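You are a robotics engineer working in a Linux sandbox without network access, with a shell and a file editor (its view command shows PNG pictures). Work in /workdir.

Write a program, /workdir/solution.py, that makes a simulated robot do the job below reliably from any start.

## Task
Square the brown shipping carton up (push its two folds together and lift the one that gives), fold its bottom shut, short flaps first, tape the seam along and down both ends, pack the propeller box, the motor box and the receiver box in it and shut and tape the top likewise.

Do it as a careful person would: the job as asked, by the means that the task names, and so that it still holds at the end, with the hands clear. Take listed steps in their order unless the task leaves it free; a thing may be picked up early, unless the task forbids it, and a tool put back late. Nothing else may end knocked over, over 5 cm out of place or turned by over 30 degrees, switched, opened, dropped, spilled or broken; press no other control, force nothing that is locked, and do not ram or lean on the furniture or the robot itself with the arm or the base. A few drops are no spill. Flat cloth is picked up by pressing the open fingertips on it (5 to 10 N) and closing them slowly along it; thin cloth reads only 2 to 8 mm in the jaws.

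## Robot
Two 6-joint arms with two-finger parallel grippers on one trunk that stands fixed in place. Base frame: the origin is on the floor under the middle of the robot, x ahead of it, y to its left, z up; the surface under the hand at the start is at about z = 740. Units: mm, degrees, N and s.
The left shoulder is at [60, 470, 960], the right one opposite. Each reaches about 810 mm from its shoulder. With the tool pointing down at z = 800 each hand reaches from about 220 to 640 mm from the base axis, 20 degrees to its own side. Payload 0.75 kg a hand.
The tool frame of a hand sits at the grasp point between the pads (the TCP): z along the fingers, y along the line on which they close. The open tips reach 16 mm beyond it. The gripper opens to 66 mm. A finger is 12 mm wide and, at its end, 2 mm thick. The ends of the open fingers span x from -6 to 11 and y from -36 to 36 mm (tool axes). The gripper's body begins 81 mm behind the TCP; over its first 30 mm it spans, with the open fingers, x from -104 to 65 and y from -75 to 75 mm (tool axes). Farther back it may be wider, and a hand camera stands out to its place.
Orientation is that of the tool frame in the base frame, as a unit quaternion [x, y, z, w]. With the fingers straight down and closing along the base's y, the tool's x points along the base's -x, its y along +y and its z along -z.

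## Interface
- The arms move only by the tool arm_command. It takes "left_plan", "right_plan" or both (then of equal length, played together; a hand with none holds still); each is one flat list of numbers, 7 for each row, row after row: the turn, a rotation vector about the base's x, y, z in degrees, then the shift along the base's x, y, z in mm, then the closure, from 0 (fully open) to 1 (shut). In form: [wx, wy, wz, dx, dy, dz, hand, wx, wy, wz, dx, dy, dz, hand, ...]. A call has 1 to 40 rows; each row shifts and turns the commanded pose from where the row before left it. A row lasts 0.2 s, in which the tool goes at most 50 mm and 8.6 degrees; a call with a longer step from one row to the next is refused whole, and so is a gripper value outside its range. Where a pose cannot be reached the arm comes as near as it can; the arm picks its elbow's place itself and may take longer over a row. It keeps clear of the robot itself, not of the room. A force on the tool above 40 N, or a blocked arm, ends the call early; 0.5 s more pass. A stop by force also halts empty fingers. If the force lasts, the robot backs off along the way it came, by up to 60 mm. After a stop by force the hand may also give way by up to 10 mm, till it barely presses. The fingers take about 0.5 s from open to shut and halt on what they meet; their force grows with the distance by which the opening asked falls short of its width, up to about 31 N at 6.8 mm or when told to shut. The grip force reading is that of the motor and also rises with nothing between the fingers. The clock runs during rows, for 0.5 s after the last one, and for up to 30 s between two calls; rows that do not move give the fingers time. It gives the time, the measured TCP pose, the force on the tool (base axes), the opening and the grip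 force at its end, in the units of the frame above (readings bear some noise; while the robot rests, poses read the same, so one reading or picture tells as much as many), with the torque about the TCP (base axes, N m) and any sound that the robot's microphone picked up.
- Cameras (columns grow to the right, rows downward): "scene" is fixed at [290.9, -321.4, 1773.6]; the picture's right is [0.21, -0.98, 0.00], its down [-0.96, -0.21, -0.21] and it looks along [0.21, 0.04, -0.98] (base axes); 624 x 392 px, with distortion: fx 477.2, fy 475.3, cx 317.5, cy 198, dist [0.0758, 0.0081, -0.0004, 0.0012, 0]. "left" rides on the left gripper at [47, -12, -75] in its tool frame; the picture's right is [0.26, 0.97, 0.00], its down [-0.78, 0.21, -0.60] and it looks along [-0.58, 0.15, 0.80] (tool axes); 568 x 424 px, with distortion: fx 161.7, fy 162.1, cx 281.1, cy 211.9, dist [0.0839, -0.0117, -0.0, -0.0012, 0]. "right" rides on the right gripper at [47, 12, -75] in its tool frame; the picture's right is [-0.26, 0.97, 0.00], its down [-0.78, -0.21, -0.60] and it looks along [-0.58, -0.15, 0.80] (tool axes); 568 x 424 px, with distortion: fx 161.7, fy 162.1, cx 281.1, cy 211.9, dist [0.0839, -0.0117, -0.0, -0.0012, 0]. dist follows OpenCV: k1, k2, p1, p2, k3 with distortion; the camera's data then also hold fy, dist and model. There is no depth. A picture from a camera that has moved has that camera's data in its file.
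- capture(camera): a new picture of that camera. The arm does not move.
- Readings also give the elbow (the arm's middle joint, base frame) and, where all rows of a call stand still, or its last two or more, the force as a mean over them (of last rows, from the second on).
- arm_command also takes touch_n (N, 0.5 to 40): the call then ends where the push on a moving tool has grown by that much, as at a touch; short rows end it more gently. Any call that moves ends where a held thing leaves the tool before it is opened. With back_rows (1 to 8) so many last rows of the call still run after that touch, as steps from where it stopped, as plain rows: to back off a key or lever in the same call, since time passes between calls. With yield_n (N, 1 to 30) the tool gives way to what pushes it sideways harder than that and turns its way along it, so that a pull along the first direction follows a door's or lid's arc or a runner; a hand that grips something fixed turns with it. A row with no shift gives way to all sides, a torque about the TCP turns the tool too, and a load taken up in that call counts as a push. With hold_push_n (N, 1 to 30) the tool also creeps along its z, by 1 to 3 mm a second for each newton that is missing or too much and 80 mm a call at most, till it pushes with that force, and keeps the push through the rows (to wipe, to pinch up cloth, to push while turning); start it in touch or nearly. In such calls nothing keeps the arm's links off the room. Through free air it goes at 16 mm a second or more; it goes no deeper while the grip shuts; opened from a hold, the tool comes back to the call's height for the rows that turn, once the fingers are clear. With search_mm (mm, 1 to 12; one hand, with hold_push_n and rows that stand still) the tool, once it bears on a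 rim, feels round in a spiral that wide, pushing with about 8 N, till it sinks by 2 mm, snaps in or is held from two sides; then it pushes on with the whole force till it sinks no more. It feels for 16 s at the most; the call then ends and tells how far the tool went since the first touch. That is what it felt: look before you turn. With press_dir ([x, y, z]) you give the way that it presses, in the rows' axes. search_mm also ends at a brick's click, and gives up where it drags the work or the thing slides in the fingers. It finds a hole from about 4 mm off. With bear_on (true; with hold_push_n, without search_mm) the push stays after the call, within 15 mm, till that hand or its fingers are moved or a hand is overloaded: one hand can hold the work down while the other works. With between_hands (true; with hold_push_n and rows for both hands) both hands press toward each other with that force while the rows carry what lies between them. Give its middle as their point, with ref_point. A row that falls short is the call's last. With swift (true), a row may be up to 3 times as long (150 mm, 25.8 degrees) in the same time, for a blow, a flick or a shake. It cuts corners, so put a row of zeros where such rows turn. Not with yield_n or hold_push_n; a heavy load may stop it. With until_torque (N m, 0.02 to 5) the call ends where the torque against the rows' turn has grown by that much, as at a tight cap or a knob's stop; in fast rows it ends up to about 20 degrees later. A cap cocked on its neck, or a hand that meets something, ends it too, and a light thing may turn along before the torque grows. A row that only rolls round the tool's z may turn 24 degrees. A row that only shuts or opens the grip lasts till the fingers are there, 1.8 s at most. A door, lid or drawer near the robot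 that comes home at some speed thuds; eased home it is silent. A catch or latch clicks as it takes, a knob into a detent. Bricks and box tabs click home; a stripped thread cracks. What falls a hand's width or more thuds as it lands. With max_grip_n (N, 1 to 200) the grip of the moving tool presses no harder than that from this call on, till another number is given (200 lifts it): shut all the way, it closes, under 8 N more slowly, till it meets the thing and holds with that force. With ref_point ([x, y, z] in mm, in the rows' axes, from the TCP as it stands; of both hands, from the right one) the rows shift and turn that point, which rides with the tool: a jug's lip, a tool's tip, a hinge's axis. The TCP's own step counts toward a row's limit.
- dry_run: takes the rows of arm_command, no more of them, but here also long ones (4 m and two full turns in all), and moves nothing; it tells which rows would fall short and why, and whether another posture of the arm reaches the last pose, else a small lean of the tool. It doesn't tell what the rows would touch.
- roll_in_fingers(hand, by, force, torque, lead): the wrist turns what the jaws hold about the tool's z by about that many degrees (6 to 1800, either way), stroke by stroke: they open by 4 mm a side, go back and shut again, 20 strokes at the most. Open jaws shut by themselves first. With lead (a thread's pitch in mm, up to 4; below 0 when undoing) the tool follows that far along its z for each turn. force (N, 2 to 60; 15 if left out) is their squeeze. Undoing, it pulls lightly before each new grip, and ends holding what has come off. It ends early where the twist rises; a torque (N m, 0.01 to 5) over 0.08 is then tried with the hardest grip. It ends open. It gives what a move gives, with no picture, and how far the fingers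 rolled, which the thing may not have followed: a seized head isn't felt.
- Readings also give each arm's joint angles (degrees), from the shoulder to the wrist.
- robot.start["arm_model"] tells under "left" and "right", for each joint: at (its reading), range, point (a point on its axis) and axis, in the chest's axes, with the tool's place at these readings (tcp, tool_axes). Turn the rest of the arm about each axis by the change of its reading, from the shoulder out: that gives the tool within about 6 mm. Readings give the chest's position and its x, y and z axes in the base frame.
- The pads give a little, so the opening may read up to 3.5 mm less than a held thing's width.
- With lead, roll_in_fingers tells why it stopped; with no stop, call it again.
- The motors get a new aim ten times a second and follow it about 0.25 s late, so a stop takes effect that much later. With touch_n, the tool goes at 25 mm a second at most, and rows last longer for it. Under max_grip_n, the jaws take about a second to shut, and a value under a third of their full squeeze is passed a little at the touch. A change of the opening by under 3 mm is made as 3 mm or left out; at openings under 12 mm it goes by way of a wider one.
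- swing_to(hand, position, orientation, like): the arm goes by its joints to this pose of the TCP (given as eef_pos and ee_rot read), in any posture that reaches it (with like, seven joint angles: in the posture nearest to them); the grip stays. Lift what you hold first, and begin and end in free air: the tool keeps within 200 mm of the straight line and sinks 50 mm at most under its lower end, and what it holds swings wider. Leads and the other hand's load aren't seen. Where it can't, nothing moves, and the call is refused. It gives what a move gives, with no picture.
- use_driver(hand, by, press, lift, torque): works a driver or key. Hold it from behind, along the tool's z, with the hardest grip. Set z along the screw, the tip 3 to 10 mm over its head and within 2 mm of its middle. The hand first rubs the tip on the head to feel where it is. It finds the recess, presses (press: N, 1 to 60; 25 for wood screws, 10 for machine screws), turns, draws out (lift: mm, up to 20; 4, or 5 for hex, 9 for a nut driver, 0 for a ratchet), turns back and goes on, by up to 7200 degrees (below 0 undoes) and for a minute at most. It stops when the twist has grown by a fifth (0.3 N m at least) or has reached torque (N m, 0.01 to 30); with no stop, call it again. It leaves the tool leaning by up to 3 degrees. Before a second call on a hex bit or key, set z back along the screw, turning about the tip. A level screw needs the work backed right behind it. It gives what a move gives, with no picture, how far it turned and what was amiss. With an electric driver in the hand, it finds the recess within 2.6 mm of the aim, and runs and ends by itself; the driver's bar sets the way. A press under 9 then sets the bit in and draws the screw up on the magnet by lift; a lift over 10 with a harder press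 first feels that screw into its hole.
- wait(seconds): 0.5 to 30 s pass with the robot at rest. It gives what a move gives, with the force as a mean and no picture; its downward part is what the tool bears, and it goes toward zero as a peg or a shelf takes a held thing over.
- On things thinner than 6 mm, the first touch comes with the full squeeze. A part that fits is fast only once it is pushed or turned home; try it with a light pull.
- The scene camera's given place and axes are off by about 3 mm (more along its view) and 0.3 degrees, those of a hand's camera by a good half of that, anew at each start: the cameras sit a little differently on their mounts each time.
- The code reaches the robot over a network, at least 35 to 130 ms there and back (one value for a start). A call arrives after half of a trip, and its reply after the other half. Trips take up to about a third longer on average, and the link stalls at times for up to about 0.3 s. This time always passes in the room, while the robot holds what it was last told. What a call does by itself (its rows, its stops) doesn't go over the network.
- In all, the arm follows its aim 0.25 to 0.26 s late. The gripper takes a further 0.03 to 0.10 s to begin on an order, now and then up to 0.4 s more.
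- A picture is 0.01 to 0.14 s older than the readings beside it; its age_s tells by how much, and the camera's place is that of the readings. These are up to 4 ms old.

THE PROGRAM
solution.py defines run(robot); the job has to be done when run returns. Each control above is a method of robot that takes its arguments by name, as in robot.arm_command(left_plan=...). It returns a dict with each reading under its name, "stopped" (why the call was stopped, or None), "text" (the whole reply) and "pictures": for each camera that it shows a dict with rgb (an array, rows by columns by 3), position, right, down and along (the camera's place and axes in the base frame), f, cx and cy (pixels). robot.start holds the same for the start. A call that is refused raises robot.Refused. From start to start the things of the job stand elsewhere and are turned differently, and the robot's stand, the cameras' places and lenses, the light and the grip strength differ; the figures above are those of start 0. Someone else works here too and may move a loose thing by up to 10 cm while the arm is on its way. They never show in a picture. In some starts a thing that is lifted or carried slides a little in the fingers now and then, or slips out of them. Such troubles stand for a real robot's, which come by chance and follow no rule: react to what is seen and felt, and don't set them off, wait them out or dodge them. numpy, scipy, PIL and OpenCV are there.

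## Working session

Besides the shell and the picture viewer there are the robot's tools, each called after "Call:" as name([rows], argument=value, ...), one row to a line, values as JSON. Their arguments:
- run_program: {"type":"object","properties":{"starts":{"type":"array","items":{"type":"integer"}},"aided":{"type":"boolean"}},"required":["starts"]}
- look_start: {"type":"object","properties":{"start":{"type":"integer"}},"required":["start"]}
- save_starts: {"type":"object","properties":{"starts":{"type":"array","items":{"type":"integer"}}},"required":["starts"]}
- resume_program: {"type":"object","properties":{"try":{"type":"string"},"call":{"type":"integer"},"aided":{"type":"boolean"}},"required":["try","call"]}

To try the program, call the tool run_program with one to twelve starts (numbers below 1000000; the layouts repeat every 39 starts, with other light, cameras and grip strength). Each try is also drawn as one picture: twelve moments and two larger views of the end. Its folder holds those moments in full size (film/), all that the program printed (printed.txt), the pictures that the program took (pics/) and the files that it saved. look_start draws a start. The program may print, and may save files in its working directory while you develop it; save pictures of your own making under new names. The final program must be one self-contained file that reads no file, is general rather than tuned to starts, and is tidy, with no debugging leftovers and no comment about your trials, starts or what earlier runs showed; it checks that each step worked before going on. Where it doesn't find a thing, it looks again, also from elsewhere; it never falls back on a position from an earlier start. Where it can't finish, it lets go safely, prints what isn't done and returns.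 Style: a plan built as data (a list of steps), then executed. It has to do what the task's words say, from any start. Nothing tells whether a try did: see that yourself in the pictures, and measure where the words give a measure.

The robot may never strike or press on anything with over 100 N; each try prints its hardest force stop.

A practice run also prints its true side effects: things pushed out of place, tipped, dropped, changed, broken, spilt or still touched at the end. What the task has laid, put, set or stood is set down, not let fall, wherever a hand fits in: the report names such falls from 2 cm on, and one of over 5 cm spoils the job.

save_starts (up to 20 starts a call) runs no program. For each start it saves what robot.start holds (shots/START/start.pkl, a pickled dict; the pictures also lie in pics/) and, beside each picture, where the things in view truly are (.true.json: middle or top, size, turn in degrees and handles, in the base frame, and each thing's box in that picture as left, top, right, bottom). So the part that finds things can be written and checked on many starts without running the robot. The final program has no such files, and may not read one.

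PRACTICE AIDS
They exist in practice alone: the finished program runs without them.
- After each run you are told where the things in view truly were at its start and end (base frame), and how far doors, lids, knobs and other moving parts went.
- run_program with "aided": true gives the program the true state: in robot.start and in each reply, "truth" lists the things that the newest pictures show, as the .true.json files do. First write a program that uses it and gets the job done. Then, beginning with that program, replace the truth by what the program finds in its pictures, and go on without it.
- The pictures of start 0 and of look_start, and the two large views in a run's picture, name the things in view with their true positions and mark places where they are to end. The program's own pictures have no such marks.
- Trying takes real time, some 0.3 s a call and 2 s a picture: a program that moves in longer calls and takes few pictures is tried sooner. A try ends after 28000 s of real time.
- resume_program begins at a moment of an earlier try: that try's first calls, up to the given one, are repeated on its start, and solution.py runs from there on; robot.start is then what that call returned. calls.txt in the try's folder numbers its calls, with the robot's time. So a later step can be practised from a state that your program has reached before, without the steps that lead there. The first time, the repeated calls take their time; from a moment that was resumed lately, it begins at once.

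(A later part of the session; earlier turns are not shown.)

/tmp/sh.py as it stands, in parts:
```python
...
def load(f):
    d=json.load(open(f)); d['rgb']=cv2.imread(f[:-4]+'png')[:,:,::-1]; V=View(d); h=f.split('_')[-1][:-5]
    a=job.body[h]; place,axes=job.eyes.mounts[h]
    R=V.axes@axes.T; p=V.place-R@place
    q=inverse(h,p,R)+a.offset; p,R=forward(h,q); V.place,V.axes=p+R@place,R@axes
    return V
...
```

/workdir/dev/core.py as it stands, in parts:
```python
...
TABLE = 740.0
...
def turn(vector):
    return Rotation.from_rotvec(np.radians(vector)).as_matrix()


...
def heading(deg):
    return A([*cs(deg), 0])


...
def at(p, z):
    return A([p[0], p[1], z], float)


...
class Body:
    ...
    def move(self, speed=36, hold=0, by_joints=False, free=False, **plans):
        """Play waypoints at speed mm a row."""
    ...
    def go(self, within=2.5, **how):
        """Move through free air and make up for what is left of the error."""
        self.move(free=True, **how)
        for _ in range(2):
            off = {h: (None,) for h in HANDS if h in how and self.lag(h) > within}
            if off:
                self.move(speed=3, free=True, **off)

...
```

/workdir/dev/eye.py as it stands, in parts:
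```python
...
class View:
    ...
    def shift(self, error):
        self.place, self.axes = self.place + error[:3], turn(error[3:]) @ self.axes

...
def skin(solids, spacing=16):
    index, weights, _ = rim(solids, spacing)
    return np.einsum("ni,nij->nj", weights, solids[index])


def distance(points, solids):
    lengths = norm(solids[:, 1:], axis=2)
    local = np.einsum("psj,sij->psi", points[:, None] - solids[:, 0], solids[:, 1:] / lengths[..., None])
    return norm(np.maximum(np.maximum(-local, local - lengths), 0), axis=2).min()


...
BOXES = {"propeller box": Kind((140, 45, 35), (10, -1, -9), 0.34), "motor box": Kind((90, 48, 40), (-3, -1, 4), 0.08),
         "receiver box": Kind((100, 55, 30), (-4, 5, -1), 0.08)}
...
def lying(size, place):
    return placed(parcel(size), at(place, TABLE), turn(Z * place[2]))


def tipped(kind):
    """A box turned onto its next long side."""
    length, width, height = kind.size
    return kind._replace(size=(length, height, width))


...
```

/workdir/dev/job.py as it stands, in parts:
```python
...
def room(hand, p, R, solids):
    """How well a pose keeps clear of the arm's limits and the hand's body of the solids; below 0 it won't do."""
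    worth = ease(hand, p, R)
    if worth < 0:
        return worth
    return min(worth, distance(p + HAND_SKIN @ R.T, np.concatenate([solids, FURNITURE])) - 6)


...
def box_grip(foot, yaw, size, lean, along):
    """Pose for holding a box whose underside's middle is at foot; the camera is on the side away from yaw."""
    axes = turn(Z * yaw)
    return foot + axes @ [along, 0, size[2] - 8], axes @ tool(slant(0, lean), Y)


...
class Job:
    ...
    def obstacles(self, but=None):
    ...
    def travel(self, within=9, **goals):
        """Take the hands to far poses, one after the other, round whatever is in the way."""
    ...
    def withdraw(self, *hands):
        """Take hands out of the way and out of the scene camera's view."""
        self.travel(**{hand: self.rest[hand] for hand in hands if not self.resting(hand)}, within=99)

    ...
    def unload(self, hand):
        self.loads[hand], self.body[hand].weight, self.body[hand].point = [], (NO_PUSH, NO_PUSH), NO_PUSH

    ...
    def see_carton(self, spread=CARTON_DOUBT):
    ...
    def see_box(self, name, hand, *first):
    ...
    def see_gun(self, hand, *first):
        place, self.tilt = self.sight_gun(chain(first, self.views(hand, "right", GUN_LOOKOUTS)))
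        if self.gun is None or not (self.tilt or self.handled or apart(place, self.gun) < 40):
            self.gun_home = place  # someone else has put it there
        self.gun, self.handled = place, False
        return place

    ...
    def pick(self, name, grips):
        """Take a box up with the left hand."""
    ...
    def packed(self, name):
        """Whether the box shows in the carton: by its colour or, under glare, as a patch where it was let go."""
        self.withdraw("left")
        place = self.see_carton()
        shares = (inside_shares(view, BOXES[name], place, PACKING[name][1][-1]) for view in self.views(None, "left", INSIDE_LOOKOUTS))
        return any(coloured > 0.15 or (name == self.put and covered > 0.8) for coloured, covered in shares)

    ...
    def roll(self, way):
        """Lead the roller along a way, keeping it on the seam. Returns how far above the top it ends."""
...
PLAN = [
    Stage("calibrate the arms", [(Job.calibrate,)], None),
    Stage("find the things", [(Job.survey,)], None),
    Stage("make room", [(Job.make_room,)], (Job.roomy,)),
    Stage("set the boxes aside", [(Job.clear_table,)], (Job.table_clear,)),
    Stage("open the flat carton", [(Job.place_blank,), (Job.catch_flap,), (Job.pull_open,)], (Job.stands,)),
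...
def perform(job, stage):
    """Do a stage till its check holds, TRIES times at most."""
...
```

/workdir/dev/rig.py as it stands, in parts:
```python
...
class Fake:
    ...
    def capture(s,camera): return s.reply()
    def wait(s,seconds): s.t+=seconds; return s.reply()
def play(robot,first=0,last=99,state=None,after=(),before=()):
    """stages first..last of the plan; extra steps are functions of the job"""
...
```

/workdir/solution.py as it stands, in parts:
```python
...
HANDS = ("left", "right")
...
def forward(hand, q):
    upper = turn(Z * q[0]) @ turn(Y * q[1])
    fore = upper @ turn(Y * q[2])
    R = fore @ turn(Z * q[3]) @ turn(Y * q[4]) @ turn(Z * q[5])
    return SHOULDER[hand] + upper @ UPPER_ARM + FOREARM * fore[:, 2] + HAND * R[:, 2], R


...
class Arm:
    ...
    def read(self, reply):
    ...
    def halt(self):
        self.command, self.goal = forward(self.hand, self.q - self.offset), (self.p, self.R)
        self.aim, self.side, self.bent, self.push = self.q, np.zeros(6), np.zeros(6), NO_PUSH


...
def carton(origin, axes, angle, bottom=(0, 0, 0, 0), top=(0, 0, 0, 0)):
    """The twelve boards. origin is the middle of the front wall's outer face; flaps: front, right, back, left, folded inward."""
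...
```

```bash
cd /workdir; cat > dev/drop_stub.py <<'EOF'
import sys; sys.path.insert(0,'/workdir/dev')
from rig import *
import job as J, eye
def drop(name):
    def f(job):
        print('#### DROP',name)
        body=job.body
        job.pick(name,J.PLAIN_GRIPS); _,grip,origin=job.held; size=eye.BOXES[name].size; solids=job.obstacles(); others=eye.skin(solids[2:]); opts=[]
        for place in map(A,product(np.arange(330,520,30),np.arange(20,240,30),range(-90,91,30))):
            if eye.distance(others,eye.lying(np.add(size,(50,90,0)),place))>2:
                for toward in heading(place[2]+90),heading(place[2]-90):
                    p,R=J.box_grip(at(place,TABLE),place[2],size,*grip); c=at(place,TABLE+size[2]/2); roll=turn(66*np.cross(Z,toward))
                    p,R=c+roll@(p-c)+32*Z,roll@R
                    opts.append((min(J.room('left',p+s,R,solids) for s in (0,-50*R[:,2],60*Z)),place,p,R))
        free,place,p,R=max(opts,key=lambda o:o[0]); print('  drop at',free,place)
        job.travel(left=(p+60*Z,R),within=5); body.go(left=(p,),speed=16,within=4)
        body.move(left=(None,None,0),hold=2); job.unload('left'); job.fallen.add(name)
        body.move(left=[body.shift('left',-50*R[:,2]),body.shift('left',-50*R[:,2]+60*Z)],speed=25)
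        job.withdraw('left')
        if not job.robot.fake:
            job.robot.capture(camera='scene'); print('  fell',job.robot.truth.get(name))
        else: job.boxes[name]=place; job.kinds[name]=eye.tipped(eye.BOXES[name])
    return f
def stage(i):
    def f(job):
        print('####',i); print('RESULT',J.perform(job,J.PLAN[i]))
        if not job.robot.fake:
            job.robot.capture(camera='scene'); print([job.robot.truth.get(n) for n in eye.BOXES])
    return f
def unpark(name): return lambda job: job.parked.discard(name)
STEPS=[g for n in eye.BOXES for g in (drop(n),unpark(n),stage(3))]
def run(robot): play(robot,0,3,after=STEPS)
EOF
sed 's/^play(F.*/import drop_stub; play(F,0,3,after=drop_stub.STEPS)/' /tmp/f.py > /tmp/fd.py
sed -i 's/return eye.BOXES\[f.f_locals\[.name.\]\].size\[1\]-2./return Count.job.kinds[f.f_locals["name"]].size[1]-2./; s/{.pick.,.park.,.pack.,.set_down.}/{"pick","park","pack","set_down"}/' dev/rig.py
for s in 22 5; do (NOISE=1 python3 /tmp/fd.py $s > /tmp/fd$s.txt 2>&1 &) ; done; sleep 60; for s in 22 5; do grep -v "^\[\| hh " /tmp/fd$s.txt | tail -32| cut -c1-200; done
```

```text
    lowered 0 -0.0
    lowered 0 0.0
    lowered 0 -0.0
== table_clear
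#### DROP propeller box
  drop at 6.6985885078615865 [450 170 -30]
#### 3
== clear_table
    lay flat 17.80874370678248 [365. 150. -60.] [0.9 0.5 0. ] 256
    lowered 0 -0.0
    lowered 0 0.0
== table_clear
RESULT True
#### DROP motor box
  drop at 10.215430115551044 [360 170 -30]
#### 3
== clear_table
    lay flat 18.16750909661539 [305. 120.   0.] [0. 1. 0.] 448
    lowered 0 0.0
    lowered 0 0.0
== table_clear
RESULT True
#### DROP receiver box
  drop at 3.1817469001720156 [360 170 -30]
#### 3
== clear_table
    lay flat 35.048818656205675 [395. 150. -60.] [-0.9 -0.5  0. ] 408
    lowered 0 -0.5
    lowered 0 0.0
== table_clear
RESULT True
ALL DONE
    lowered 0 -0.0
    lowered 0 0.0
    lowered 0 0.0
== table_clear
#### DROP propeller box
  drop at 6.6985885078615865 [360 140 -30]
#### 3
== clear_table
    lay flat 17.80874370678248 [305.  60. -60.] [0.9 0.5 0. ] 740
    lowered 0 0.0
    lowered 0 0.0
== table_clear
RESULT True
#### DROP motor box
  drop at 10.215430115551044 [360 140 -30]
#### 3
== clear_table
    lay flat 18.16750909661539 [305.  60. -60.] [0.9 0.5 0. ] 762
    lowered 0 -0.0
    lowered 0 0.0
== table_clear
RESULT True
#### DROP receiver box
  drop at 3.1817469001720156 [360 110 -30]
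#### 3
== clear_table
    lay flat 35.048818656205675 [395. 150. -60.] [-0.9 -0.5  0. ] 900
    lowered 0 -0.5
    lowered 0 -0.0
== table_clear
RESULT True
ALL DONE
```

```bash
cd /workdir; cp dev/drop_stub.py solution.py
```

```text
(no output)
```

Call:
run_program(starts=[5,22,263], aided=true)

```text
start 5: the program ran to its end; ended at 323 s after 223 calls; force stops 0; side effects: none; picture: runs/126_start5/film.png
truly, at the start (base frame, mm): brown shipping carton middle [362.0, -232.0, 742.0], turned -94.0 degrees; propeller box middle [382.0, 4.0, 757.0], turned -169.0 degrees; brown shipping carton inside top [317.0, -228.0, 828.0], turned -94.0 degrees; motor box middle [323.0, 141.0, 760.0], turned 172.0 degrees; receiver box middle [560.0, 62.0, 755.0], turned -45.0 degrees; brown shipping carton back wall middle [350.0, -401.0, 752.0], turned to 178.0 degrees (shut 90.0, open 0.0); brown shipping carton back top flap middle [444.0, -408.0, 752.0], turned to 0.0 degrees (shut 90.0, open 0.0); brown shipping carton back bottom flap middle [256.0, -395.0, 752.0], turned to 0.0 degrees (shut 90.0, open 0.0); leaflet middle [635.0, -267.0, 873.0], turned -91.0 degrees; brown shipping carton front top flap middle [455.0, -238.0, 742.0], turned to 0.0 degrees (shut 90.0, open 0.0); brown shipping carton left top flap middle [454.0, -203.0, 749.0], turned to 0.0 degrees (shut 90.0, open 0.0); brown shipping carton left wall middle [364.0, -197.0, 749.0], turned to 2.0 degrees (shut 90.0, open 0.0); brown shipping carton left bottom flap middle [275.0, -190.0, 749.0], turned to 0.0 degrees (shut 90.0, open 0.0); brown shipping carton front bottom flap middle [268.0, -225.0, 742.0], turned to 0.0 degrees (shut 90.0, open 0.0); red tape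 gun middle [430.0, -654.0, 769.0], turned -4.0 degrees
truly, at the end (base frame, mm): propeller box middle [414.0, 291.0, 757.0], turned 0.0 degrees; brown shipping carton inside top [317.0, -228.0, 828.0], turned -94.0 degrees; motor box middle [280.0, 290.0, 760.0], turned 0.0 degrees; receiver box middle [551.0, 290.0, 755.0], turned 1.0 degrees; brown shipping carton back bottom flap middle [256.0, -395.0, 752.0], turned to 0.0 degrees (shut 90.0, open 0.0); brown shipping carton back wall middle [350.0, -401.0, 752.0], turned to 178.0 degrees (shut 90.0, open 0.0); brown shipping carton back top flap middle [444.0, -408.0, 752.0], turned to 0.0 degrees (shut 90.0, open 0.0); brown shipping carton front bottom flap middle [268.0, -225.0, 742.0], turned to 0.0 degrees (shut 90.0, open 0.0); brown shipping carton left bottom flap middle [275.0, -190.0, 749.0], turned to 0.0 degrees (shut 90.0, open 0.0); brown shipping carton left wall middle [364.0, -197.0, 749.0], turned to 2.0 degrees (shut 90.0, open 0.0); red tape gun middle [430.0, -654.0, 769.0], turned -4.0 degrees; brown shipping carton front top flap middle [455.0, -238.0, 742.0], turned to 0.0 degrees (shut 90.0, open 0.0); brown shipping carton left top flap middle [454.0, -203.0, 749.0], turned to 0.0 degrees (shut 90.0, open 0.0)
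truly, parts that move: brown shipping carton back wall turns from 90 (shut) to 0 (open) degrees: 178 at the start, 178 to 178 on the way, 178 at the end; brown shipping carton back top flap turns from 90 (shut) to 0 (open) degrees: 0 at the start, 0 to 0 on the way, 0 at the end; brown shipping carton back bottom flap turns from 90 (shut) to 0 (open) degrees: 0 at the start, 0 to 0 on the way, 0 at the end; brown shipping carton front top flap turns from 90 (shut) to 0 (open) degrees: 0 at the start, 0 to 0 on the way, 0 at the end; brown shipping carton left top flap turns from 90 (shut) to 0 (open) degrees: 0 at the start, 0 to 0 on the way, 0 at the end; brown shipping carton left wall turns from 90 (shut) to 0 (open) degrees: 2 at the start, 2 to 2 on the way, 2 at the end; brown shipping carton left bottom flap turns from 90 (shut) to 0 (open) degrees: 0 at the start, 0 to 0 on the way, 0 at the end; brown shipping carton front bottom flap turns from 90 (shut) to 0 (open) degrees: 0 at the start, 0 to 0 on the way, 0 at the end

start 22: the program ran to its end; ended at 310 s after 220 calls; force stops 0; side effects: none; picture: runs/126_start22/film.png
truly, at the start (base frame, mm): brown shipping carton middle [336.0, -79.0, 742.0], turned -102.0 degrees; propeller box middle [423.0, 168.0, 757.0], turned 67.0 degrees; brown shipping carton inside top [292.0, -70.0, 828.0], turned -102.0 degrees; motor box middle [226.0, 160.0, 760.0], turned -127.0 degrees; receiver box middle [558.0, 172.0, 755.0], turned -63.0 degrees; red tape gun middle [475.0, -531.0, 769.0], turned -15.0 degrees; brown shipping carton right top flap middle [383.0, -298.0, 745.0], turned to -0.0 degrees (shut 90.0, open 0.0); brown shipping carton back top flap middle [394.0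, -264.0, 752.0], turned to 0.0 degrees (shut 90.0, open 0.0); brown shipping carton right wall middle [295.0, -280.0, 745.0], turned to 2.0 degrees (shut 90.0, open 0.0); brown shipping carton back wall middle [302.0, -245.0, 752.0], turned to 178.0 degrees (shut 90.0, open 0.0); brown shipping carton left wall middle [343.0, -45.0, 749.0], turned to 2.0 degrees (shut 90.0, open 0.0); brown shipping carton left bottom flap middle [255.0, -27.0, 749.0], turned to 0.0 degrees (shut 90.0, open 0.0); brown shipping carton left top flap middle [431.0, -63.0, 749.0], turned to 0.0 degrees (shut 90.0, open 0.0); brown shipping carton front bottom flap middle [244.0, -60.0, 742.0], turned to 0.0 degrees (shut 90.0, open 0.0); brown shipping carton back bottom flap middle [210.0, -227.0, 752.0], turned to 0.0 degrees (shut 90.0, open 0.0); brown shipping carton front top flap middle [428.0, -98.0, 742.0], turned to 0.0 degrees (shut 90.0, open 0.0)
truly, at the end (base frame, mm): brown shipping carton middle [336.0, -79.0, 742.0], turned -102.0 degrees; propeller box middle [458.0, 358.0, 757.0], turned 0.0 degrees; brown shipping carton inside top [292.0, -70.0, 828.0], turned -102.0 degrees; motor box middle [288.0, 283.0, 760.0], turned -1.0 degrees; receiver box middle [406.0, 280.0, 755.0], turned -1.0 degrees; brown shipping carton right wall middle [295.0, -280.0, 745.0], turned to 2.0 degrees (shut 90.0, open 0.0); brown shipping carton right bottom flap middle [207.0, -262.0, 745.0], turned to -0.0 degrees (shut 90.0, open 0.0); brown shipping carton back wall middle [302.0, -245.0, 752.0], turned to 178.0 degrees (shut 90.0, open 0.0); brown shipping carton right top flap middle [383.0, -298.0, 745.0], turned to -0.0 degrees (shut 90.0, open 0.0); brown shipping carton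 back bottom flap middle [210.0, -227.0, 752.0], turned to 0.0 degrees (shut 90.0, open 0.0); brown shipping carton back top flap middle [394.0, -264.0, 752.0], turned to 0.0 degrees (shut 90.0, open 0.0); red tape gun middle [475.0, -531.0, 769.0], turned -15.0 degrees
truly, parts that move: brown shipping carton right top flap turns from 90 (shut) to 0 (open) degrees: -0 at the start, -0 to -0 on the way, -0 at the end; brown shipping carton back top flap turns from 90 (shut) to 0 (open) degrees: 0 at the start, 0 to 0 on the way, 0 at the end; brown shipping carton right wall turns from 90 (shut) to 0 (open) degrees: 2 at the start, 2 to 2 on the way, 2 at the end; brown shipping carton back wall turns from 90 (shut) to 0 (open) degrees: 178 at the start, 178 to 178 on the way, 178 at the end; brown shipping carton left wall turns from 90 (shut) to 0 (open) degrees: 2 at the start, 2 to 2 on the way, 2 at the end; brown shipping carton left bottom flap turns from 90 (shut) to 0 (open) degrees: 0 at the start, 0 to 0 on the way, 0 at the end; brown shipping carton left top flap turns from 90 (shut) to 0 (open) degrees: 0 at the start, 0 to 0 on the way, 0 at the end; brown shipping carton front bottom flap turns from 90 (shut) to 0 (open) degrees: 0 at the start, 0 to 0 on the way, 0 at the end

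start 263: the program ran to its end; ended at 306 s after 208 calls; force stops 0; side effects: none; picture: runs/126_start263/film.png
truly, at the start (base frame, mm): brown shipping carton middle [435.0, -155.0, 742.0], turned -90.0 degrees; propeller box middle [376.0, 180.0, 757.0], turned 4.0 degrees; brown shipping carton inside top [390.0, -155.0, 828.0], turned -90.0 degrees; motor box middle [456.0, 53.0, 760.0], turned 74.0 degrees; receiver box middle [642.0, 71.0, 755.0], turned -21.0 degrees; brown shipping carton back wall middle [435.0, -325.0, 752.0], turned to 178.0 degrees (shut 90.0, open 0.0); brown shipping carton back bottom flap middle [341.0, -325.0, 752.0], turned to 0.0 degrees (shut 90.0, open 0.0); brown shipping carton back top flap middle [529.0, -325.0, 752.0], turned to 0.0 degrees (shut 90.0, open 0.0); brown shipping carton left wall middle [435.0, -120.0, 749.0], turned to 2.0 degrees (shut 90.0, open 0.0); brown shipping carton front bottom flap middle [341.0, -155.0, 742.0], turned to 0.0 degrees (shut 90.0, open 0.0); brown shipping carton front top flap middle [529.0, -155.0, 742.0], turned to 0.0 degrees (shut 90.0, open 0.0); brown shipping carton left bottom flap middle [345.0, -120.0, 749.0], turned to 0.0 degrees (shut 90.0, open 0.0); brown shipping carton left top flap middle [525.0, -120.0, 749.0], turned to 0.0 degrees (shut 90.0, open 0.0); red tape gun middle [454.0, -596.0, 769.0], turned 10.0 degrees; leaflet middle [814.0, -240.0, 873.0], turned -90.0 degrees
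truly, at the end (base frame, mm): brown shipping carton middle [435.0, -155.0, 742.0], turned -90.0 degrees; propeller box middle [308.0, 290.0, 757.0], turned 0.0 degrees; brown shipping carton inside top [390.0, -155.0, 828.0], turned -90.0 degrees; motor box middle [438.0, 289.0, 760.0], turned 0.0 degrees; receiver box middle [550.0, 288.0, 755.0], turned 0.0 degrees; brown shipping carton back bottom flap middle [341.0, -325.0, 752.0], turned to 0.0 degrees (shut 90.0, open 0.0); brown shipping carton back wall middle [435.0, -325.0, 752.0], turned to 178.0 degrees (shut 90.0, open 0.0); red tape gun middle [454.0, -596.0, 769.0], turned 10.0 degrees; brown shipping carton front bottom flap middle [341.0, -155.0, 742.0], turned to 0.0 degrees (shut 90.0, open 0.0); brown shipping carton back top flap middle [529.0, -325.0, 752.0], turned to 0.0 degrees (shut 90.0, open 0.0)
truly, parts that move: brown shipping carton back wall turns from 90 (shut) to 0 (open) degrees: 178 at the start, 178 to 178 on the way, 178 at the end; brown shipping carton back bottom flap turns from 90 (shut) to 0 (open) degrees: 0 at the start, 0 to 0 on the way, 0 at the end; brown shipping carton back top flap turns from 90 (shut) to 0 (open) degrees: 0 at the start, 0 to 0 on the way, 0 at the end; brown shipping carton left wall turns from 90 (shut) to 0 (open) degrees: 2 at the start, 2 to 2 on the way, 2 at the end; brown shipping carton front bottom flap turns from 90 (shut) to 0 (open) degrees: 0 at the start, 0 to 0 on the way, 0 at the end; brown shipping carton front top flap turns from 90 (shut) to 0 (open) degrees: 0 at the start, 0 to 0 on the way, 0 at the end; brown shipping carton left bottom flap turns from 90 (shut) to 0 (open) degrees: 0 at the start, 0 to 0 on the way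, 0 at the end; brown shipping carton left top flap turns from 90 (shut) to 0 (open) degrees: 0 at the start, 0 to 0 on the way, 0 at the end
```

```bash
cd /workdir; cp dev/solution_125.py solution.py; for s in 5 22 263; do echo "=== $s"; sed -n '/#### DROP/,$p' runs/126_start$s/log.txt | grep -v "^\[[0-9]\|cand\|^== " | sed "s/'name': //g; s/'box_in_picture[^]]*\]//g" | cut -c1-210 ; done
```

```text
=== 5
#### DROP propeller box
   box propeller box [409.9 290.1   0. ] [[408.0, 291.0, 757.0], -180.0] [(np.float64(0.9), (140, 45, 35))]
  drop at 6.6985885078615865 [360 140 -30]
  fell {'propeller box', 'centre': [369.0, 158.0, 757.0], 'size': [140.0, 45.0, 35.0], 'yaw': -33.0, 'tilt': 0, 'foot_top_z': [740.0, 775.0]}
#### 3
   box propeller box [371.2 159.  147.3] [[369.0, 158.0, 757.0], -33.0] [(np.float64(0.94), (140, 45, 35)), (np.float64(0.76), (140, 35, 45))]
   box propeller box [369.8 158.8 147.2] [[369.0, 158.0, 757.0], -33.0] [(np.float64(1.0), (140, 45, 35)), (np.float64(0.47), (140, 35, 45))]
    lowered 3.5 -0.1
   box propeller box [416.8 291.6   0.2] [[414.0, 291.0, 757.0], 0.0] [(np.float64(0.99), (140, 45, 35))]
   box motor box [282.3 289.8  -0.5] [[279.0, 290.0, 760.0], -180.0] [(np.float64(0.96), (90, 48, 40))]
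   box receiver box [546.5 289.9   0.2] [[544.0, 290.0, 755.0], 1.0] [(np.float64(0.73), (100, 55, 30))]
RESULT True
[{'propeller box', 'centre': [414.0, 291.0, 757.0], 'size': [140.0, 45.0, 35.0], 'yaw': 0.0, 'tilt': 0, 'foot_top_z': [740.0, 775.0]}, {'motor box', 'centre': [279.0, 290.0, 760.0], 'size': [90.0, 48.0, 40.0], 
#### DROP motor box
   box motor box [280.3 289.6  -0.2] [[279.0, 290.0, 760.0], -180.0] [(np.float64(0.92), (90, 48, 40))]
  drop at 10.215430115551044 [360 140 -30]
  fell {'motor box', 'centre': [375.0, 162.0, 760.0], 'size': [90.0, 48.0, 40.0], 'yaw': -32.0, 'tilt': 0, 'foot_top_z': [740.0, 780.0]}
#### 3
   box motor box [377.4 162.2 148.1] [[375.0, 162.0, 760.0], -32.0] [(np.float64(0.95), (90, 48, 40)), (np.float64(0.75), (90, 40, 48))]
   box motor box [376.6 162.2 147.9] [[375.0, 162.0, 760.0], -32.0] [(np.float64(1.0), (90, 48, 40)), (np.float64(0.58), (90, 40, 48))]
    lowered 3.0 -0.3
   box propeller box [416.7 291.5   0.2] [[414.0, 291.0, 757.0], 0.0] [(np.float64(0.99), (140, 45, 35))]
   box motor box [283.6 289.8  -0.7] [[280.0, 290.0, 760.0], 0.0] [(np.float64(0.96), (90, 48, 40))]
   box receiver box [546.5 289.9   0.4] [[544.0, 290.0, 755.0], 1.0] [(np.float64(0.73), (100, 55, 30))]
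RESULT True
[{'propeller box', 'centre': [414.0, 291.0, 757.0], 'size': [140.0, 45.0, 35.0], 'yaw': 0.0, 'tilt': 0, 'foot_top_z': [740.0, 775.0]}, {'motor box', 'centre': [280.0, 290.0, 760.0], 'size': [90.0, 48.0, 40.0], 
#### DROP receiver box
   box receiver box [545.1 289.    0.6] [[544.0, 290.0, 755.0], 1.0] [(np.float64(1.0), (100, 55, 30))]
  drop at 3.1817469001720156 [360 110 -30]
  fell {'receiver box', 'centre': [375.0, 132.0, 755.0], 'size': [100.0, 55.0, 30.0], 'yaw': -36.0, 'tilt': 0, 'foot_top_z': [740.0, 770.0]}
#### 3
   box receiver box [376.6 132.6 143.9] [[375.0, 132.0, 755.0], -36.0] [(np.float64(0.88), (100, 55, 30)), (np.float64(0.81), (100, 30, 55))]
   box receiver box [376.3 132.2 143.5] [[375.0, 132.0, 755.0], -36.0] [(np.float64(1.0), (100, 55, 30)), (np.float64(0.61), (100, 30, 55))]
    lowered 7.3 1.9
   box propeller box [417.  291.5   0.1] [[414.0, 291.0, 757.0], 0.0] [(np.float64(0.93), (140, 45, 35))]
   box motor box [283.7 289.7 179.1] [[280.0, 290.0, 760.0], 0.0] [(np.float64(0.96), (90, 48, 40))]
   box receiver box [554.3 290.3   0.1] [[551.0, 290.0, 755.0], 1.0] [(np.float64(0.89), (100, 55, 30))]
RESULT True
[{'propeller box', 'centre': [414.0, 291.0, 757.0], 'size': [140.0, 45.0, 35.0], 'yaw': 0.0, 'tilt': 0, 'foot_top_z': [740.0, 775.0]}, {'motor box', 'centre': [280.0, 290.0, 760.0], 'size': [90.0, 48.0, 40.0], 
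ALL DONE
=== 22
#### DROP propeller box
   box propeller box [454.  290.9  -0.1] [[463.0, 280.0, 757.0], 180.0] [(np.float64(0.91), (140, 45, 35))]
  drop at 6.6985885078615865 [450 170 -30]
  fell {'propeller box', 'centre': [472.0, 177.0, 757.0], 'size': [140.0, 45.0, 35.0], 'yaw': -35.0, 'tilt': 0, 'foot_top_z': [740.0, 775.0]}
#### 3
   box propeller box [469.8 187.  145.3] [[472.0, 177.0, 757.0], -35.0] [(np.float64(0.98), (140, 45, 35)), (np.float64(0.72), (140, 35, 45))]
   box propeller box [464.9 188.8 145.5] [[472.0, 177.0, 757.0], -35.0] [(np.float64(1.0), (140, 45, 35)), (np.float64(0.55), (140, 35, 45))]
set the boxes aside: the fingers missed the propeller box
   box propeller box [388.  153.2 146. ] [[390.0, 143.0, 757.0], -34.0] [(np.float64(0.95), (140, 45, 35))]
   box motor box [333.2 290.7 177.9] [[336.0, 281.0, 760.0], -2.0] [(np.float64(0.93), (90, 48, 40))]
   box receiver box [596.2 285.9  -0. ] [[598.0, 275.0, 755.0], 0.0] [(np.float64(0.93), (100, 55, 30))]
   box propeller box [384.1 153.9 146.1] [[390.0, 143.0, 757.0], -34.0] [(np.float64(1.0), (140, 45, 35))]
    lowered 3.4 0.9
   box propeller box [455.5 368.9   0. ] [[458.0, 358.0, 757.0], 0.0] [(np.float64(0.99), (140, 45, 35))]
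   box motor box [333.2 290.7 178.1] [[336.0, 281.0, 760.0], -2.0] [(np.float64(0.93), (90, 48, 40))]
   box receiver box [596.2 285.9  -0.1] [[598.0, 275.0, 755.0], 0.0] [(np.float64(0.93), (100, 55, 30))]
RESULT True
[{'propeller box', 'centre': [458.0, 358.0, 757.0], 'size': [140.0, 45.0, 35.0], 'yaw': 0.0, 'tilt': 0, 'foot_top_z': [740.0, 775.0]}, {'motor box', 'centre': [336.0, 281.0, 760.0], 'size': [90.0, 48.0, 40.0], 
#### DROP motor box
   box motor box [326.6 290.3 178.4] [[336.0, 281.0, 760.0], -2.0] [(np.float64(1.0), (90, 48, 40))]
  drop at 10.215430115551044 [360 200 -30]
  fell {'motor box', 'centre': [383.0, 209.0, 760.0], 'size': [90.0, 48.0, 40.0], 'yaw': -35.0, 'tilt': 0, 'foot_top_z': [740.0, 780.0]}
#### 3
   box motor box [380.  219.2 145.2] [[383.0, 209.0, 760.0], -35.0] [(np.float64(0.96), (90, 48, 40)), (np.float64(0.91), (90, 40, 48))]
   box motor box [375.9 219.3 145.1] [[383.0, 209.0, 760.0], -35.0] [(np.float64(1.0), (90, 48, 40)), (np.float64(0.54), (90, 40, 48))]
    lowered 3.4 0.4
   box propeller box [455.5 369.   -0. ] [[458.0, 358.0, 757.0], 0.0] [(np.float64(0.99), (140, 45, 35))]
   box motor box [285.  292.3  -1.1] [[288.0, 283.0, 760.0], -1.0] [(np.float64(0.9), (90, 48, 40))]
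   box receiver box [596.1 285.9   0.2] [[598.0, 275.0, 755.0], 0.0] [(np.float64(0.93), (100, 55, 30))]
RESULT True
[{'propeller box', 'centre': [458.0, 358.0, 757.0], 'size': [140.0, 45.0, 35.0], 'yaw': 0.0, 'tilt': 0, 'foot_top_z': [740.0, 775.0]}, {'motor box', 'centre': [288.0, 283.0, 760.0], 'size': [90.0, 48.0, 40.0], 
#### DROP receiver box
   box receiver box [589.4 290.3  -0.1] [[598.0, 275.0, 755.0], 0.0] [(np.float64(1.0), (100, 55, 30))]
  drop at 3.1817469001720156 [390 170 -30]
  fell {'receiver box', 'centre': [413.0, 186.0, 755.0], 'size': [100.0, 55.0, 30.0], 'yaw': -34.0, 'tilt': 0, 'foot_top_z': [740.0, 770.0]}
#### 3
   box receiver box [410.6 195.4 146.3] [[413.0, 186.0, 755.0], -34.0] [(np.float64(0.9), (100, 55, 30)), (np.float64(0.78), (100, 30, 55))]
   box receiver box [406.6 196.4 146.5] [[413.0, 186.0, 755.0], -34.0] [(np.float64(1.0), (100, 55, 30)), (np.float64(0.61), (100, 30, 55))]
    lowered 3.0 0.1
   box propeller box [455.6 369.1  -0.2] [[458.0, 358.0, 757.0], 0.0] [(np.float64(0.99), (140, 45, 35))]
   box motor box [285.  292.5  -1. ] [[288.0, 283.0, 760.0], -1.0] [(np.float64(0.86), (90, 48, 40))]
   box receiver box [403.7 289.6  -0.4] [[406.0, 280.0, 755.0], -1.0] [(np.float64(0.91), (100, 55, 30))]
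RESULT True
[{'propeller box', 'centre': [458.0, 358.0, 757.0], 'size': [140.0, 45.0, 35.0], 'yaw': 0.0, 'tilt': 0, 'foot_top_z': [740.0, 775.0]}, {'motor box', 'centre': [288.0, 283.0, 760.0], 'size': [90.0, 48.0, 40.0], 
ALL DONE
=== 263
#### DROP propeller box
   box propeller box [310.1 290.9   0.2] [[307.0, 289.0, 757.0], -180.0] [(np.float64(1.0), (140, 45, 35))]
  drop at 6.6985885078615865 [360 140 -30]
  fell {'propeller box', 'centre': [365.0, 157.0, 757.0], 'size': [140.0, 45.0, 35.0], 'yaw': -31.0, 'tilt': 0, 'foot_top_z': [740.0, 775.0]}
#### 3
   box propeller box [369.9 157.  149. ] [[365.0, 157.0, 757.0], -31.0] [(np.float64(0.88), (140, 45, 35)), (np.float64(0.78), (140, 35, 45))]
   box propeller box [368.4 159.5 148.7] [[365.0, 157.0, 757.0], -31.0] [(np.float64(1.0), (140, 45, 35)), (np.float64(0.55), (140, 35, 45))]
    lowered 4.9 -0.4
   box propeller box [311.7 288.9   0.3] [[308.0, 290.0, 757.0], 0.0] [(np.float64(0.92), (140, 45, 35))]
   box motor box [445.4 288.7  -0. ] [[442.0, 289.0, 760.0], 180.0] [(np.float64(0.92), (90, 48, 40))]
   box receiver box [619.  287.6   0.2] [[615.0, 287.0, 755.0], 0.0] [(np.float64(0.91), (100, 55, 30))]
RESULT True
[{'propeller box', 'centre': [308.0, 290.0, 757.0], 'size': [140.0, 45.0, 35.0], 'yaw': 0.0, 'tilt': 0, 'foot_top_z': [740.0, 775.0]}, {'motor box', 'centre': [442.0, 289.0, 760.0], 'size': [90.0, 48.0, 40.0], 
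#### DROP motor box
   box motor box [444.6 291.2  -0. ] [[442.0, 289.0, 760.0], 180.0] [(np.float64(0.9), (90, 48, 40))]
  drop at 10.215430115551044 [360 140 -30]
  fell {'motor box', 'centre': [367.0, 153.0, 760.0], 'size': [90.0, 48.0, 40.0], 'yaw': -33.0, 'tilt': 0, 'foot_top_z': [740.0, 780.0]}
#### 3
   box motor box [371.4 152.4 147. ] [[367.0, 153.0, 760.0], -33.0] [(np.float64(0.79), (90, 48, 40)), (np.float64(0.72), (90, 40, 48))]
   box motor box [371.  155.1 146.5] [[367.0, 153.0, 760.0], -33.0] [(np.float64(1.0), (90, 48, 40)), (np.float64(0.59), (90, 40, 48))]
    lowered 3.5 0.4
   box propeller box [312.7 288.9   0.4] [[308.0, 290.0, 757.0], 0.0] [(np.float64(0.95), (140, 45, 35))]
   box motor box [441.4 288.9   0.5] [[438.0, 289.0, 760.0], 0.0] [(np.float64(0.92), (90, 48, 40))]
   box receiver box [619.1 287.7   0.1] [[615.0, 287.0, 755.0], 0.0] [(np.float64(0.91), (100, 55, 30))]
RESULT True
[{'propeller box', 'centre': [308.0, 290.0, 757.0], 'size': [140.0, 45.0, 35.0], 'yaw': 0.0, 'tilt': 0, 'foot_top_z': [740.0, 775.0]}, {'motor box', 'centre': [438.0, 289.0, 760.0], 'size': [90.0, 48.0, 40.0], 
#### DROP receiver box
   box receiver box [619.1 288.7   0.5] [[615.0, 287.0, 755.0], 0.0] [(np.float64(1.0), (100, 55, 30))]
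  drop at 3.1817469001720156 [360 110 -30]
  fell {'receiver box', 'centre': [374.0, 129.0, 755.0], 'size': [100.0, 55.0, 30.0], 'yaw': -36.0, 'tilt': 0, 'foot_top_z': [740.0, 770.0]}
#### 3
   box receiver box [378.9 129.2 143.6] [[374.0, 129.0, 755.0], -36.0] [(np.float64(0.78), (100, 55, 30)), (np.float64(0.63), (100, 30, 55))]
   box receiver box [378.6 131.4 143.6] [[374.0, 129.0, 755.0], -36.0] [(np.float64(1.0), (100, 55, 30)), (np.float64(0.65), (100, 30, 55))]
    lowered 15.0 6.4
   box propeller box [312.6 288.9   0.5] [[308.0, 290.0, 757.0], 0.0] [(np.float64(0.92), (140, 45, 35))]
   box motor box [441.8 288.9   0.3] [[438.0, 289.0, 760.0], 0.0] [(np.float64(0.76), (90, 48, 40))]
   box receiver box [553.7 288.2   0.2] [[550.0, 288.0, 755.0], 0.0] [(np.float64(0.92), (100, 55, 30))]
RESULT True
[{'propeller box', 'centre': [308.0, 290.0, 757.0], 'size': [140.0, 45.0, 35.0], 'yaw': 0.0, 'tilt': 0, 'foot_top_z': [740.0, 775.0]}, {'motor box', 'centre': [438.0, 289.0, 760.0], 'size': [90.0, 48.0, 40.0], 
ALL DONE
```

```bash
cd /workdir; ls runs/125_start263/pics/*.png | tail -32 | xargs -n1 basename | tr '\n' ' '; echo; tail -100 runs/125_start263/calls.txt | awk '{printf "%s:%s%s ", $1,$2,($4=="capture"?"C":"")}'; echo; cat runs/125_start263/pics/$(ls runs/125_start263/pics | grep json | tail -1) | head -c 600; ls runs/126_start263/*.pkl; sed -n '/^class Body/,$p' dev/core.py
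```

```text
280_right.png 283_scene.png 284_scene.png 286_left.png 289_right.png 294_scene.png 305_scene.png 309_scene.png 317_scene.png 320_left.png 329_scene.png 330_scene.png 332_left.png 334_left.png 336_scene.png 338_left.png 340_left.png 349_scene.png 350_scene.png 352_left.png 354_left.png 358_left.png 367_scene.png 368_scene.png 370_left.png 372_left.png 376_left.png 385_scene.png 386_scene.png 388_left.png 390_left.png 394_left.png 
270:481.1 271:488.2 272:488.3C 273:492.4 274:496.2 275:497.7 276:497.8C 277:499.2 278:500.0 279:501.1 280:505.1 281:507.7 282:511.6 283:515.4 284:515.6C 285:522.4 286:523.5 287:523.6C 288:525.1 289:526.3 290:528.0 291:529.5 292:532.7 293:534.0 294:536.4 295:541.0 296:541.2C 297:541.5C 298:545.2 299:545.3C 300:546.4 301:546.6C 302:550.3 303:550.4C 304:553.2 305:553.3C 306:556.3 307:556.4C 308:558.2 309:559.2 310:560.2 311:561.7 312:563.4 313:564.6 314:567.1 315:570.1 316:570.3C 317:570.6C 318:574.3 319:574.5C 320:575.6 321:575.7C 322:580.8 323:582.4 324:583.7 325:583.8C 326:585.7 327:586.8 328:587.9 329:589.3 330:590.5 331:591.7 332:594.2 333:597.2 334:597.4C 335:597.7C 336:601.5 337:601.6C 338:602.8 339:603.0C 340:608.4 341:609.9 342:611.1 343:611.2C 344:613.1 345:614.2 346:615.3 347:616.7 348:618.4 349:619.7 350:622.1 351:625.2 352:625.3C 353:625.7C 354:629.5 355:629.6C 356:630.8 357:630.9C 358:635.4 359:637.1 360:638.3 361:638.4C 362:640.3 363:641.1 364:642.1 365:643.6 366:644.8 367:646.0 368:648.5 369:651.5 
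{"position": [372.8, 186.7, 881.4], "right": [-0.8832, 0.4625, -0.0768], "down": [0.1534, 0.4398, 0.8849], "along": [0.443, 0.7699, -0.4594], "f": 161.7, "cx": 281.1, "cy": 211.9, "fy": 162.1, "dist": [0.0839, -0.0117, -0.0, -0.0012, 0], "model": "radial", "age_s": 0.029}runs/126_start263/0_18.pkl
runs/126_start263/1_24.pkl
runs/126_start263/2_24.pkl
runs/126_start263/3_86.pkl
class Body:
    """Both arms. A waypoint is (position, axes, closure, force to exert); None keeps what the one before had."""

    def __init__(self, robot):
        self.robot = robot
        self.arms = {hand: Arm(hand, robot.start) for hand in HANDS}
        self.heard = []

    def __getitem__(self, hand):
        return self.arms[hand]

    def rows(self, plans, speed, by_joints):
        count = max(map(len, plans.values()))
        state = {hand: (self[hand].aim, *self[hand].goal, self[hand].grip, self[hand].push) for hand in plans}
        ways = {hand: [] for hand in plans}
        for i in range(count):
            targets, steps = {}, 1
            for hand, plan in plans.items():
                q0, *old = state[hand]
                new = (*plan[min(i, len(plan) - 1)], None, None, None)
                p, R, grip, push = targets[hand] = [o if n is None else n for o, n in zip(old, new)]
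                poses = [forward(hand, q0), (p, R)]
                steps = max(steps, math.ceil(norm(push - old[3]) / 5))
                if by_joints:
                    poses = [forward(hand, q) for q in np.linspace(q0, self[hand].solve(p, R, None), 9)]
                for (p0, R0), (p1, R1) in zip(poses, poses[1:]):
                    need = max(norm(p1 - p0) / speed, norm(rotvec(R1 @ R0.T)) / min(6.5, 1.5 + speed / 4))
                    steps = max(steps, math.ceil(need * (len(poses) - 1) - 1e-3))
            for hand, (p, R, grip, push) in targets.items():
                arm, (q0, *_, push0) = self[hand], state[hand]
                way = np.linspace(q0, arm.solve(p, R, None), steps + 1)[1:] if by_joints else arm.line(q0, p, R, steps)
                ways[hand] += [(q, grip, f) for q, f in zip(way, np.linspace(push0, push, steps + 1)[1:])]
                state[hand] = way[-1], p, R, grip, push
        for hand in plans:
            self[hand].goal = state[hand][1:3]
        return {hand: [self[hand].row(*step) for step in way] for hand, way in ways.items()}

    def move(self, speed=36, hold=0, by_joints=False, free=False, **plans):
        """Play waypoints at speed mm a row."""
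        rows = self.rows({h: p if isinstance(p, list) else [p] for h, p in plans.items()}, speed, by_joints)
        for hand in rows:
            rows[hand] += [[0] * 6 + [self[hand].grip]] * hold
        reply, lost = self.play(rows)
        for hand, arm in self.arms.items():
            arm.read(reply)
            if reply["stopped"] or (lost and hand in rows):
                arm.halt()
                arm.astray = not reply["stopped"]
            elif free and hand in rows:
                arm.learn()
        self.log(reply, plans)  #D
        if reply["stopped"] or lost:
            raise Trouble(reply["stopped"] or "the way is out of reach")

    def play(self, rows):
        """Send rows, going on after one that falls a little short. Returns the last reply and whether the way is lost."""
        done, missed, self.heard = 0, 0, []
        while True:
            reply = self.robot.arm_command(
                **{hand + "_plan": [float(v) for row in part[done:done + 40] for v in row] for hand, part in rows.items()})
            self.heard += str(reply.get("heard") or "").replace(",", " ").split()
            short = re.findall(r"(left|right) hand out of reach\D*(\d+).*?short by ([\d.]+) mm and ([\d.]+)", reply["text"])
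            for hand, _, mm, degrees in short:
                print('    SHORT', hand, _, mm, degrees, [v for k, v in reply.items() if 'reach' in k])  #D
                self[hand].astray, missed = True, missed + float(mm) + 3 * float(degrees) + 1
            done += int(short[0][1]) if short else 40
            if reply["stopped"] or missed > 45 or done >= max(map(len, rows.values())):
                return reply, missed > 45

    def log(self, reply, plans): pass  #D
#D
    def go(self, within=2.5, **how):
        """Move through free air and make up for what is left of the error."""
        self.move(free=True, **how)
        for _ in range(2):
            off = {h: (None,) for h in HANDS if h in how and self.lag(h) > within}
            if off:
                self.move(speed=3, free=True, **off)

    def lag(self, *hands):
        """How far the worst of these hands is from where it was sent."""
        return max(norm(self[hand].p - self[hand].goal[0]) for hand in hands)

    def shift(self, hand, by, grip=None, push=None):
        """The waypoint that lies by a step from the hand's last one."""
        return self[hand].goal[0] + by, None, grip, push
```

```bash
cd /workdir; ls runs/124_start*/9_*.pkl | head -2; cat > dev/res_stub.py <<'EOF'
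import sys; sys.path.insert(0,'/workdir/dev')
from rig import *
import job as J, eye, glob
def setup(job):
    r=job.robot.wait(seconds=0.5)
    for h in HANDS:
        a=job.body[h]; a.read(r); a.halt(); a.command=forward(h,a.q-a.offset-a.sag)
    other=pickle.load(open(sorted(glob.glob('/workdir/runs/124_start*/9_*.pkl'))[0],'rb'))
    job.carton=other.carton.copy(); job.upright=True; job.flat=other.flat
    job.see_carton(); job.see_gun(None)
    for n in ('motor box','receiver box'): job.see_box(n,None)
    del job.boxes['propeller box']; job.fallen.add('propeller box')
    print('packed',job.packed('propeller box'))
def run(robot): play(robot,10,13,state='126_start263/3_86.pkl',before=[setup])
EOF
cp dev/res_stub.py solution.py; python3 -c "
import sys; sys.path.insert(0,'/workdir/dev')
from rig import *; import job,glob
o=pickle.load(open(sorted(glob.glob('/workdir/runs/124_start*/9_*.pkl'))[0],'rb')); print(o.carton)
j=pickle.load(open('/workdir/runs/126_start263/3_86.pkl','rb')); print(j.boxes,j.edges,j.ahead)"
```

```text
runs/124_start243/9_411.pkl
runs/124_start249/9_305.pkl
[ 371.9    4.6 -179.    90.9  -27.6   -0.1  -31.2    1.7]
{'propeller box': array([310.5, 288.1,   0.3]), 'motor box': array([445.4, 288.7,  -0. ]), 'receiver box': array([619. , 287.8,   0.3])} (np.float64(252.0), np.float64(400.0)) 0.0
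```

Call:
resume_program(try="125_start263", call=295, aided=true)

```text
start 263: the program ran to its end; ended at 639 s after 70 calls; force stops 0; side effects: none; picture: runs/127_start263/film.png
truly, at the start (base frame, mm): brown shipping carton middle [435.0, -155.0, 742.0], turned -90.0 degrees; propeller box middle [376.0, 180.0, 757.0], turned 4.0 degrees; brown shipping carton inside top [390.0, -155.0, 828.0], turned -90.0 degrees; motor box middle [456.0, 53.0, 760.0], turned 74.0 degrees; receiver box middle [642.0, 71.0, 755.0], turned -21.0 degrees; brown shipping carton back wall middle [435.0, -325.0, 752.0], turned to 178.0 degrees (shut 90.0, open 0.0); brown shipping carton back bottom flap middle [341.0, -325.0, 752.0], turned to 0.0 degrees (shut 90.0, open 0.0); brown shipping carton back top flap middle [529.0, -325.0, 752.0], turned to 0.0 degrees (shut 90.0, open 0.0); brown shipping carton left wall middle [435.0, -120.0, 749.0], turned to 2.0 degrees (shut 90.0, open 0.0); brown shipping carton front bottom flap middle [341.0, -155.0, 742.0], turned to 0.0 degrees (shut 90.0, open 0.0); brown shipping carton front top flap middle [529.0, -155.0, 742.0], turned to 0.0 degrees (shut 90.0, open 0.0); brown shipping carton left bottom flap middle [345.0, -120.0, 749.0], turned to 0.0 degrees (shut 90.0, open 0.0); brown shipping carton left top flap middle [525.0, -120.0, 749.0], turned to 0.0 degrees (shut 90.0, open 0.0); red tape gun middle [454.0, -596.0, 769.0], turned 10.0 degrees; leaflet middle [814.0, -240.0, 873.0], turned -90.0 degrees
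truly, at the end (base frame, mm): brown shipping carton middle [370.0, 82.0, 792.0], turned -1.0 degrees; propeller box middle [321.0, 151.0, 757.0], turned 1.0 degrees; brown shipping carton inside top [370.0, -5.0, 748.0], turned -1.0 degrees; motor box middle [441.0, 292.0, 760.0], turned 179.0 degrees; receiver box middle [614.0, 287.0, 755.0], turned -1.0 degrees; brown shipping carton back top flap middle [375.0, -113.0, 880.0], turned to -29.9 degrees (shut 90.0, open 0.0); red tape gun middle [465.0, -588.0, 769.0], turned 11.0 degrees; brown shipping carton front top flap middle [371.0, 104.0, 880.0], turned to -31.0 degrees (shut 90.0, open 0.0)
truly, parts that move: brown shipping carton back wall turns from 90 (shut) to 0 (open) degrees: 178 at the start, 45 to 178 on the way, 92.2 at the end; brown shipping carton back bottom flap turns from 90 (shut) to 0 (open) degrees: 0 at the start, -61.5 to 90.4 on the way, 90 at the end; brown shipping carton back top flap turns from 90 (shut) to 0 (open) degrees: 0 at the start, -62 to 4.9 on the way, -29.9 at the end; brown shipping carton left wall turns from 90 (shut) to 0 (open) degrees: 2 at the start, 2 to 135 on the way, 87.8 at the end; brown shipping carton front bottom flap turns from 90 (shut) to 0 (open) degrees: 0 at the start, -6.7 to 90.4 on the way, 90.3 at the end; brown shipping carton front top flap turns from 90 (shut) to 0 (open) degrees: 0 at the start, -63.7 to 2.1 on the way, -31 at the end; brown shipping carton left bottom flap turns from 90 (shut) to 0 (open) degrees: 0 at the start, -3.1 to 158.5 on the way, 90 at the end; brown shipping carton left top flap turns from 90 (shut) to 0 (open) degrees: 0 at the start, -1.7 to 0 on the way, -1.1 at the end
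```

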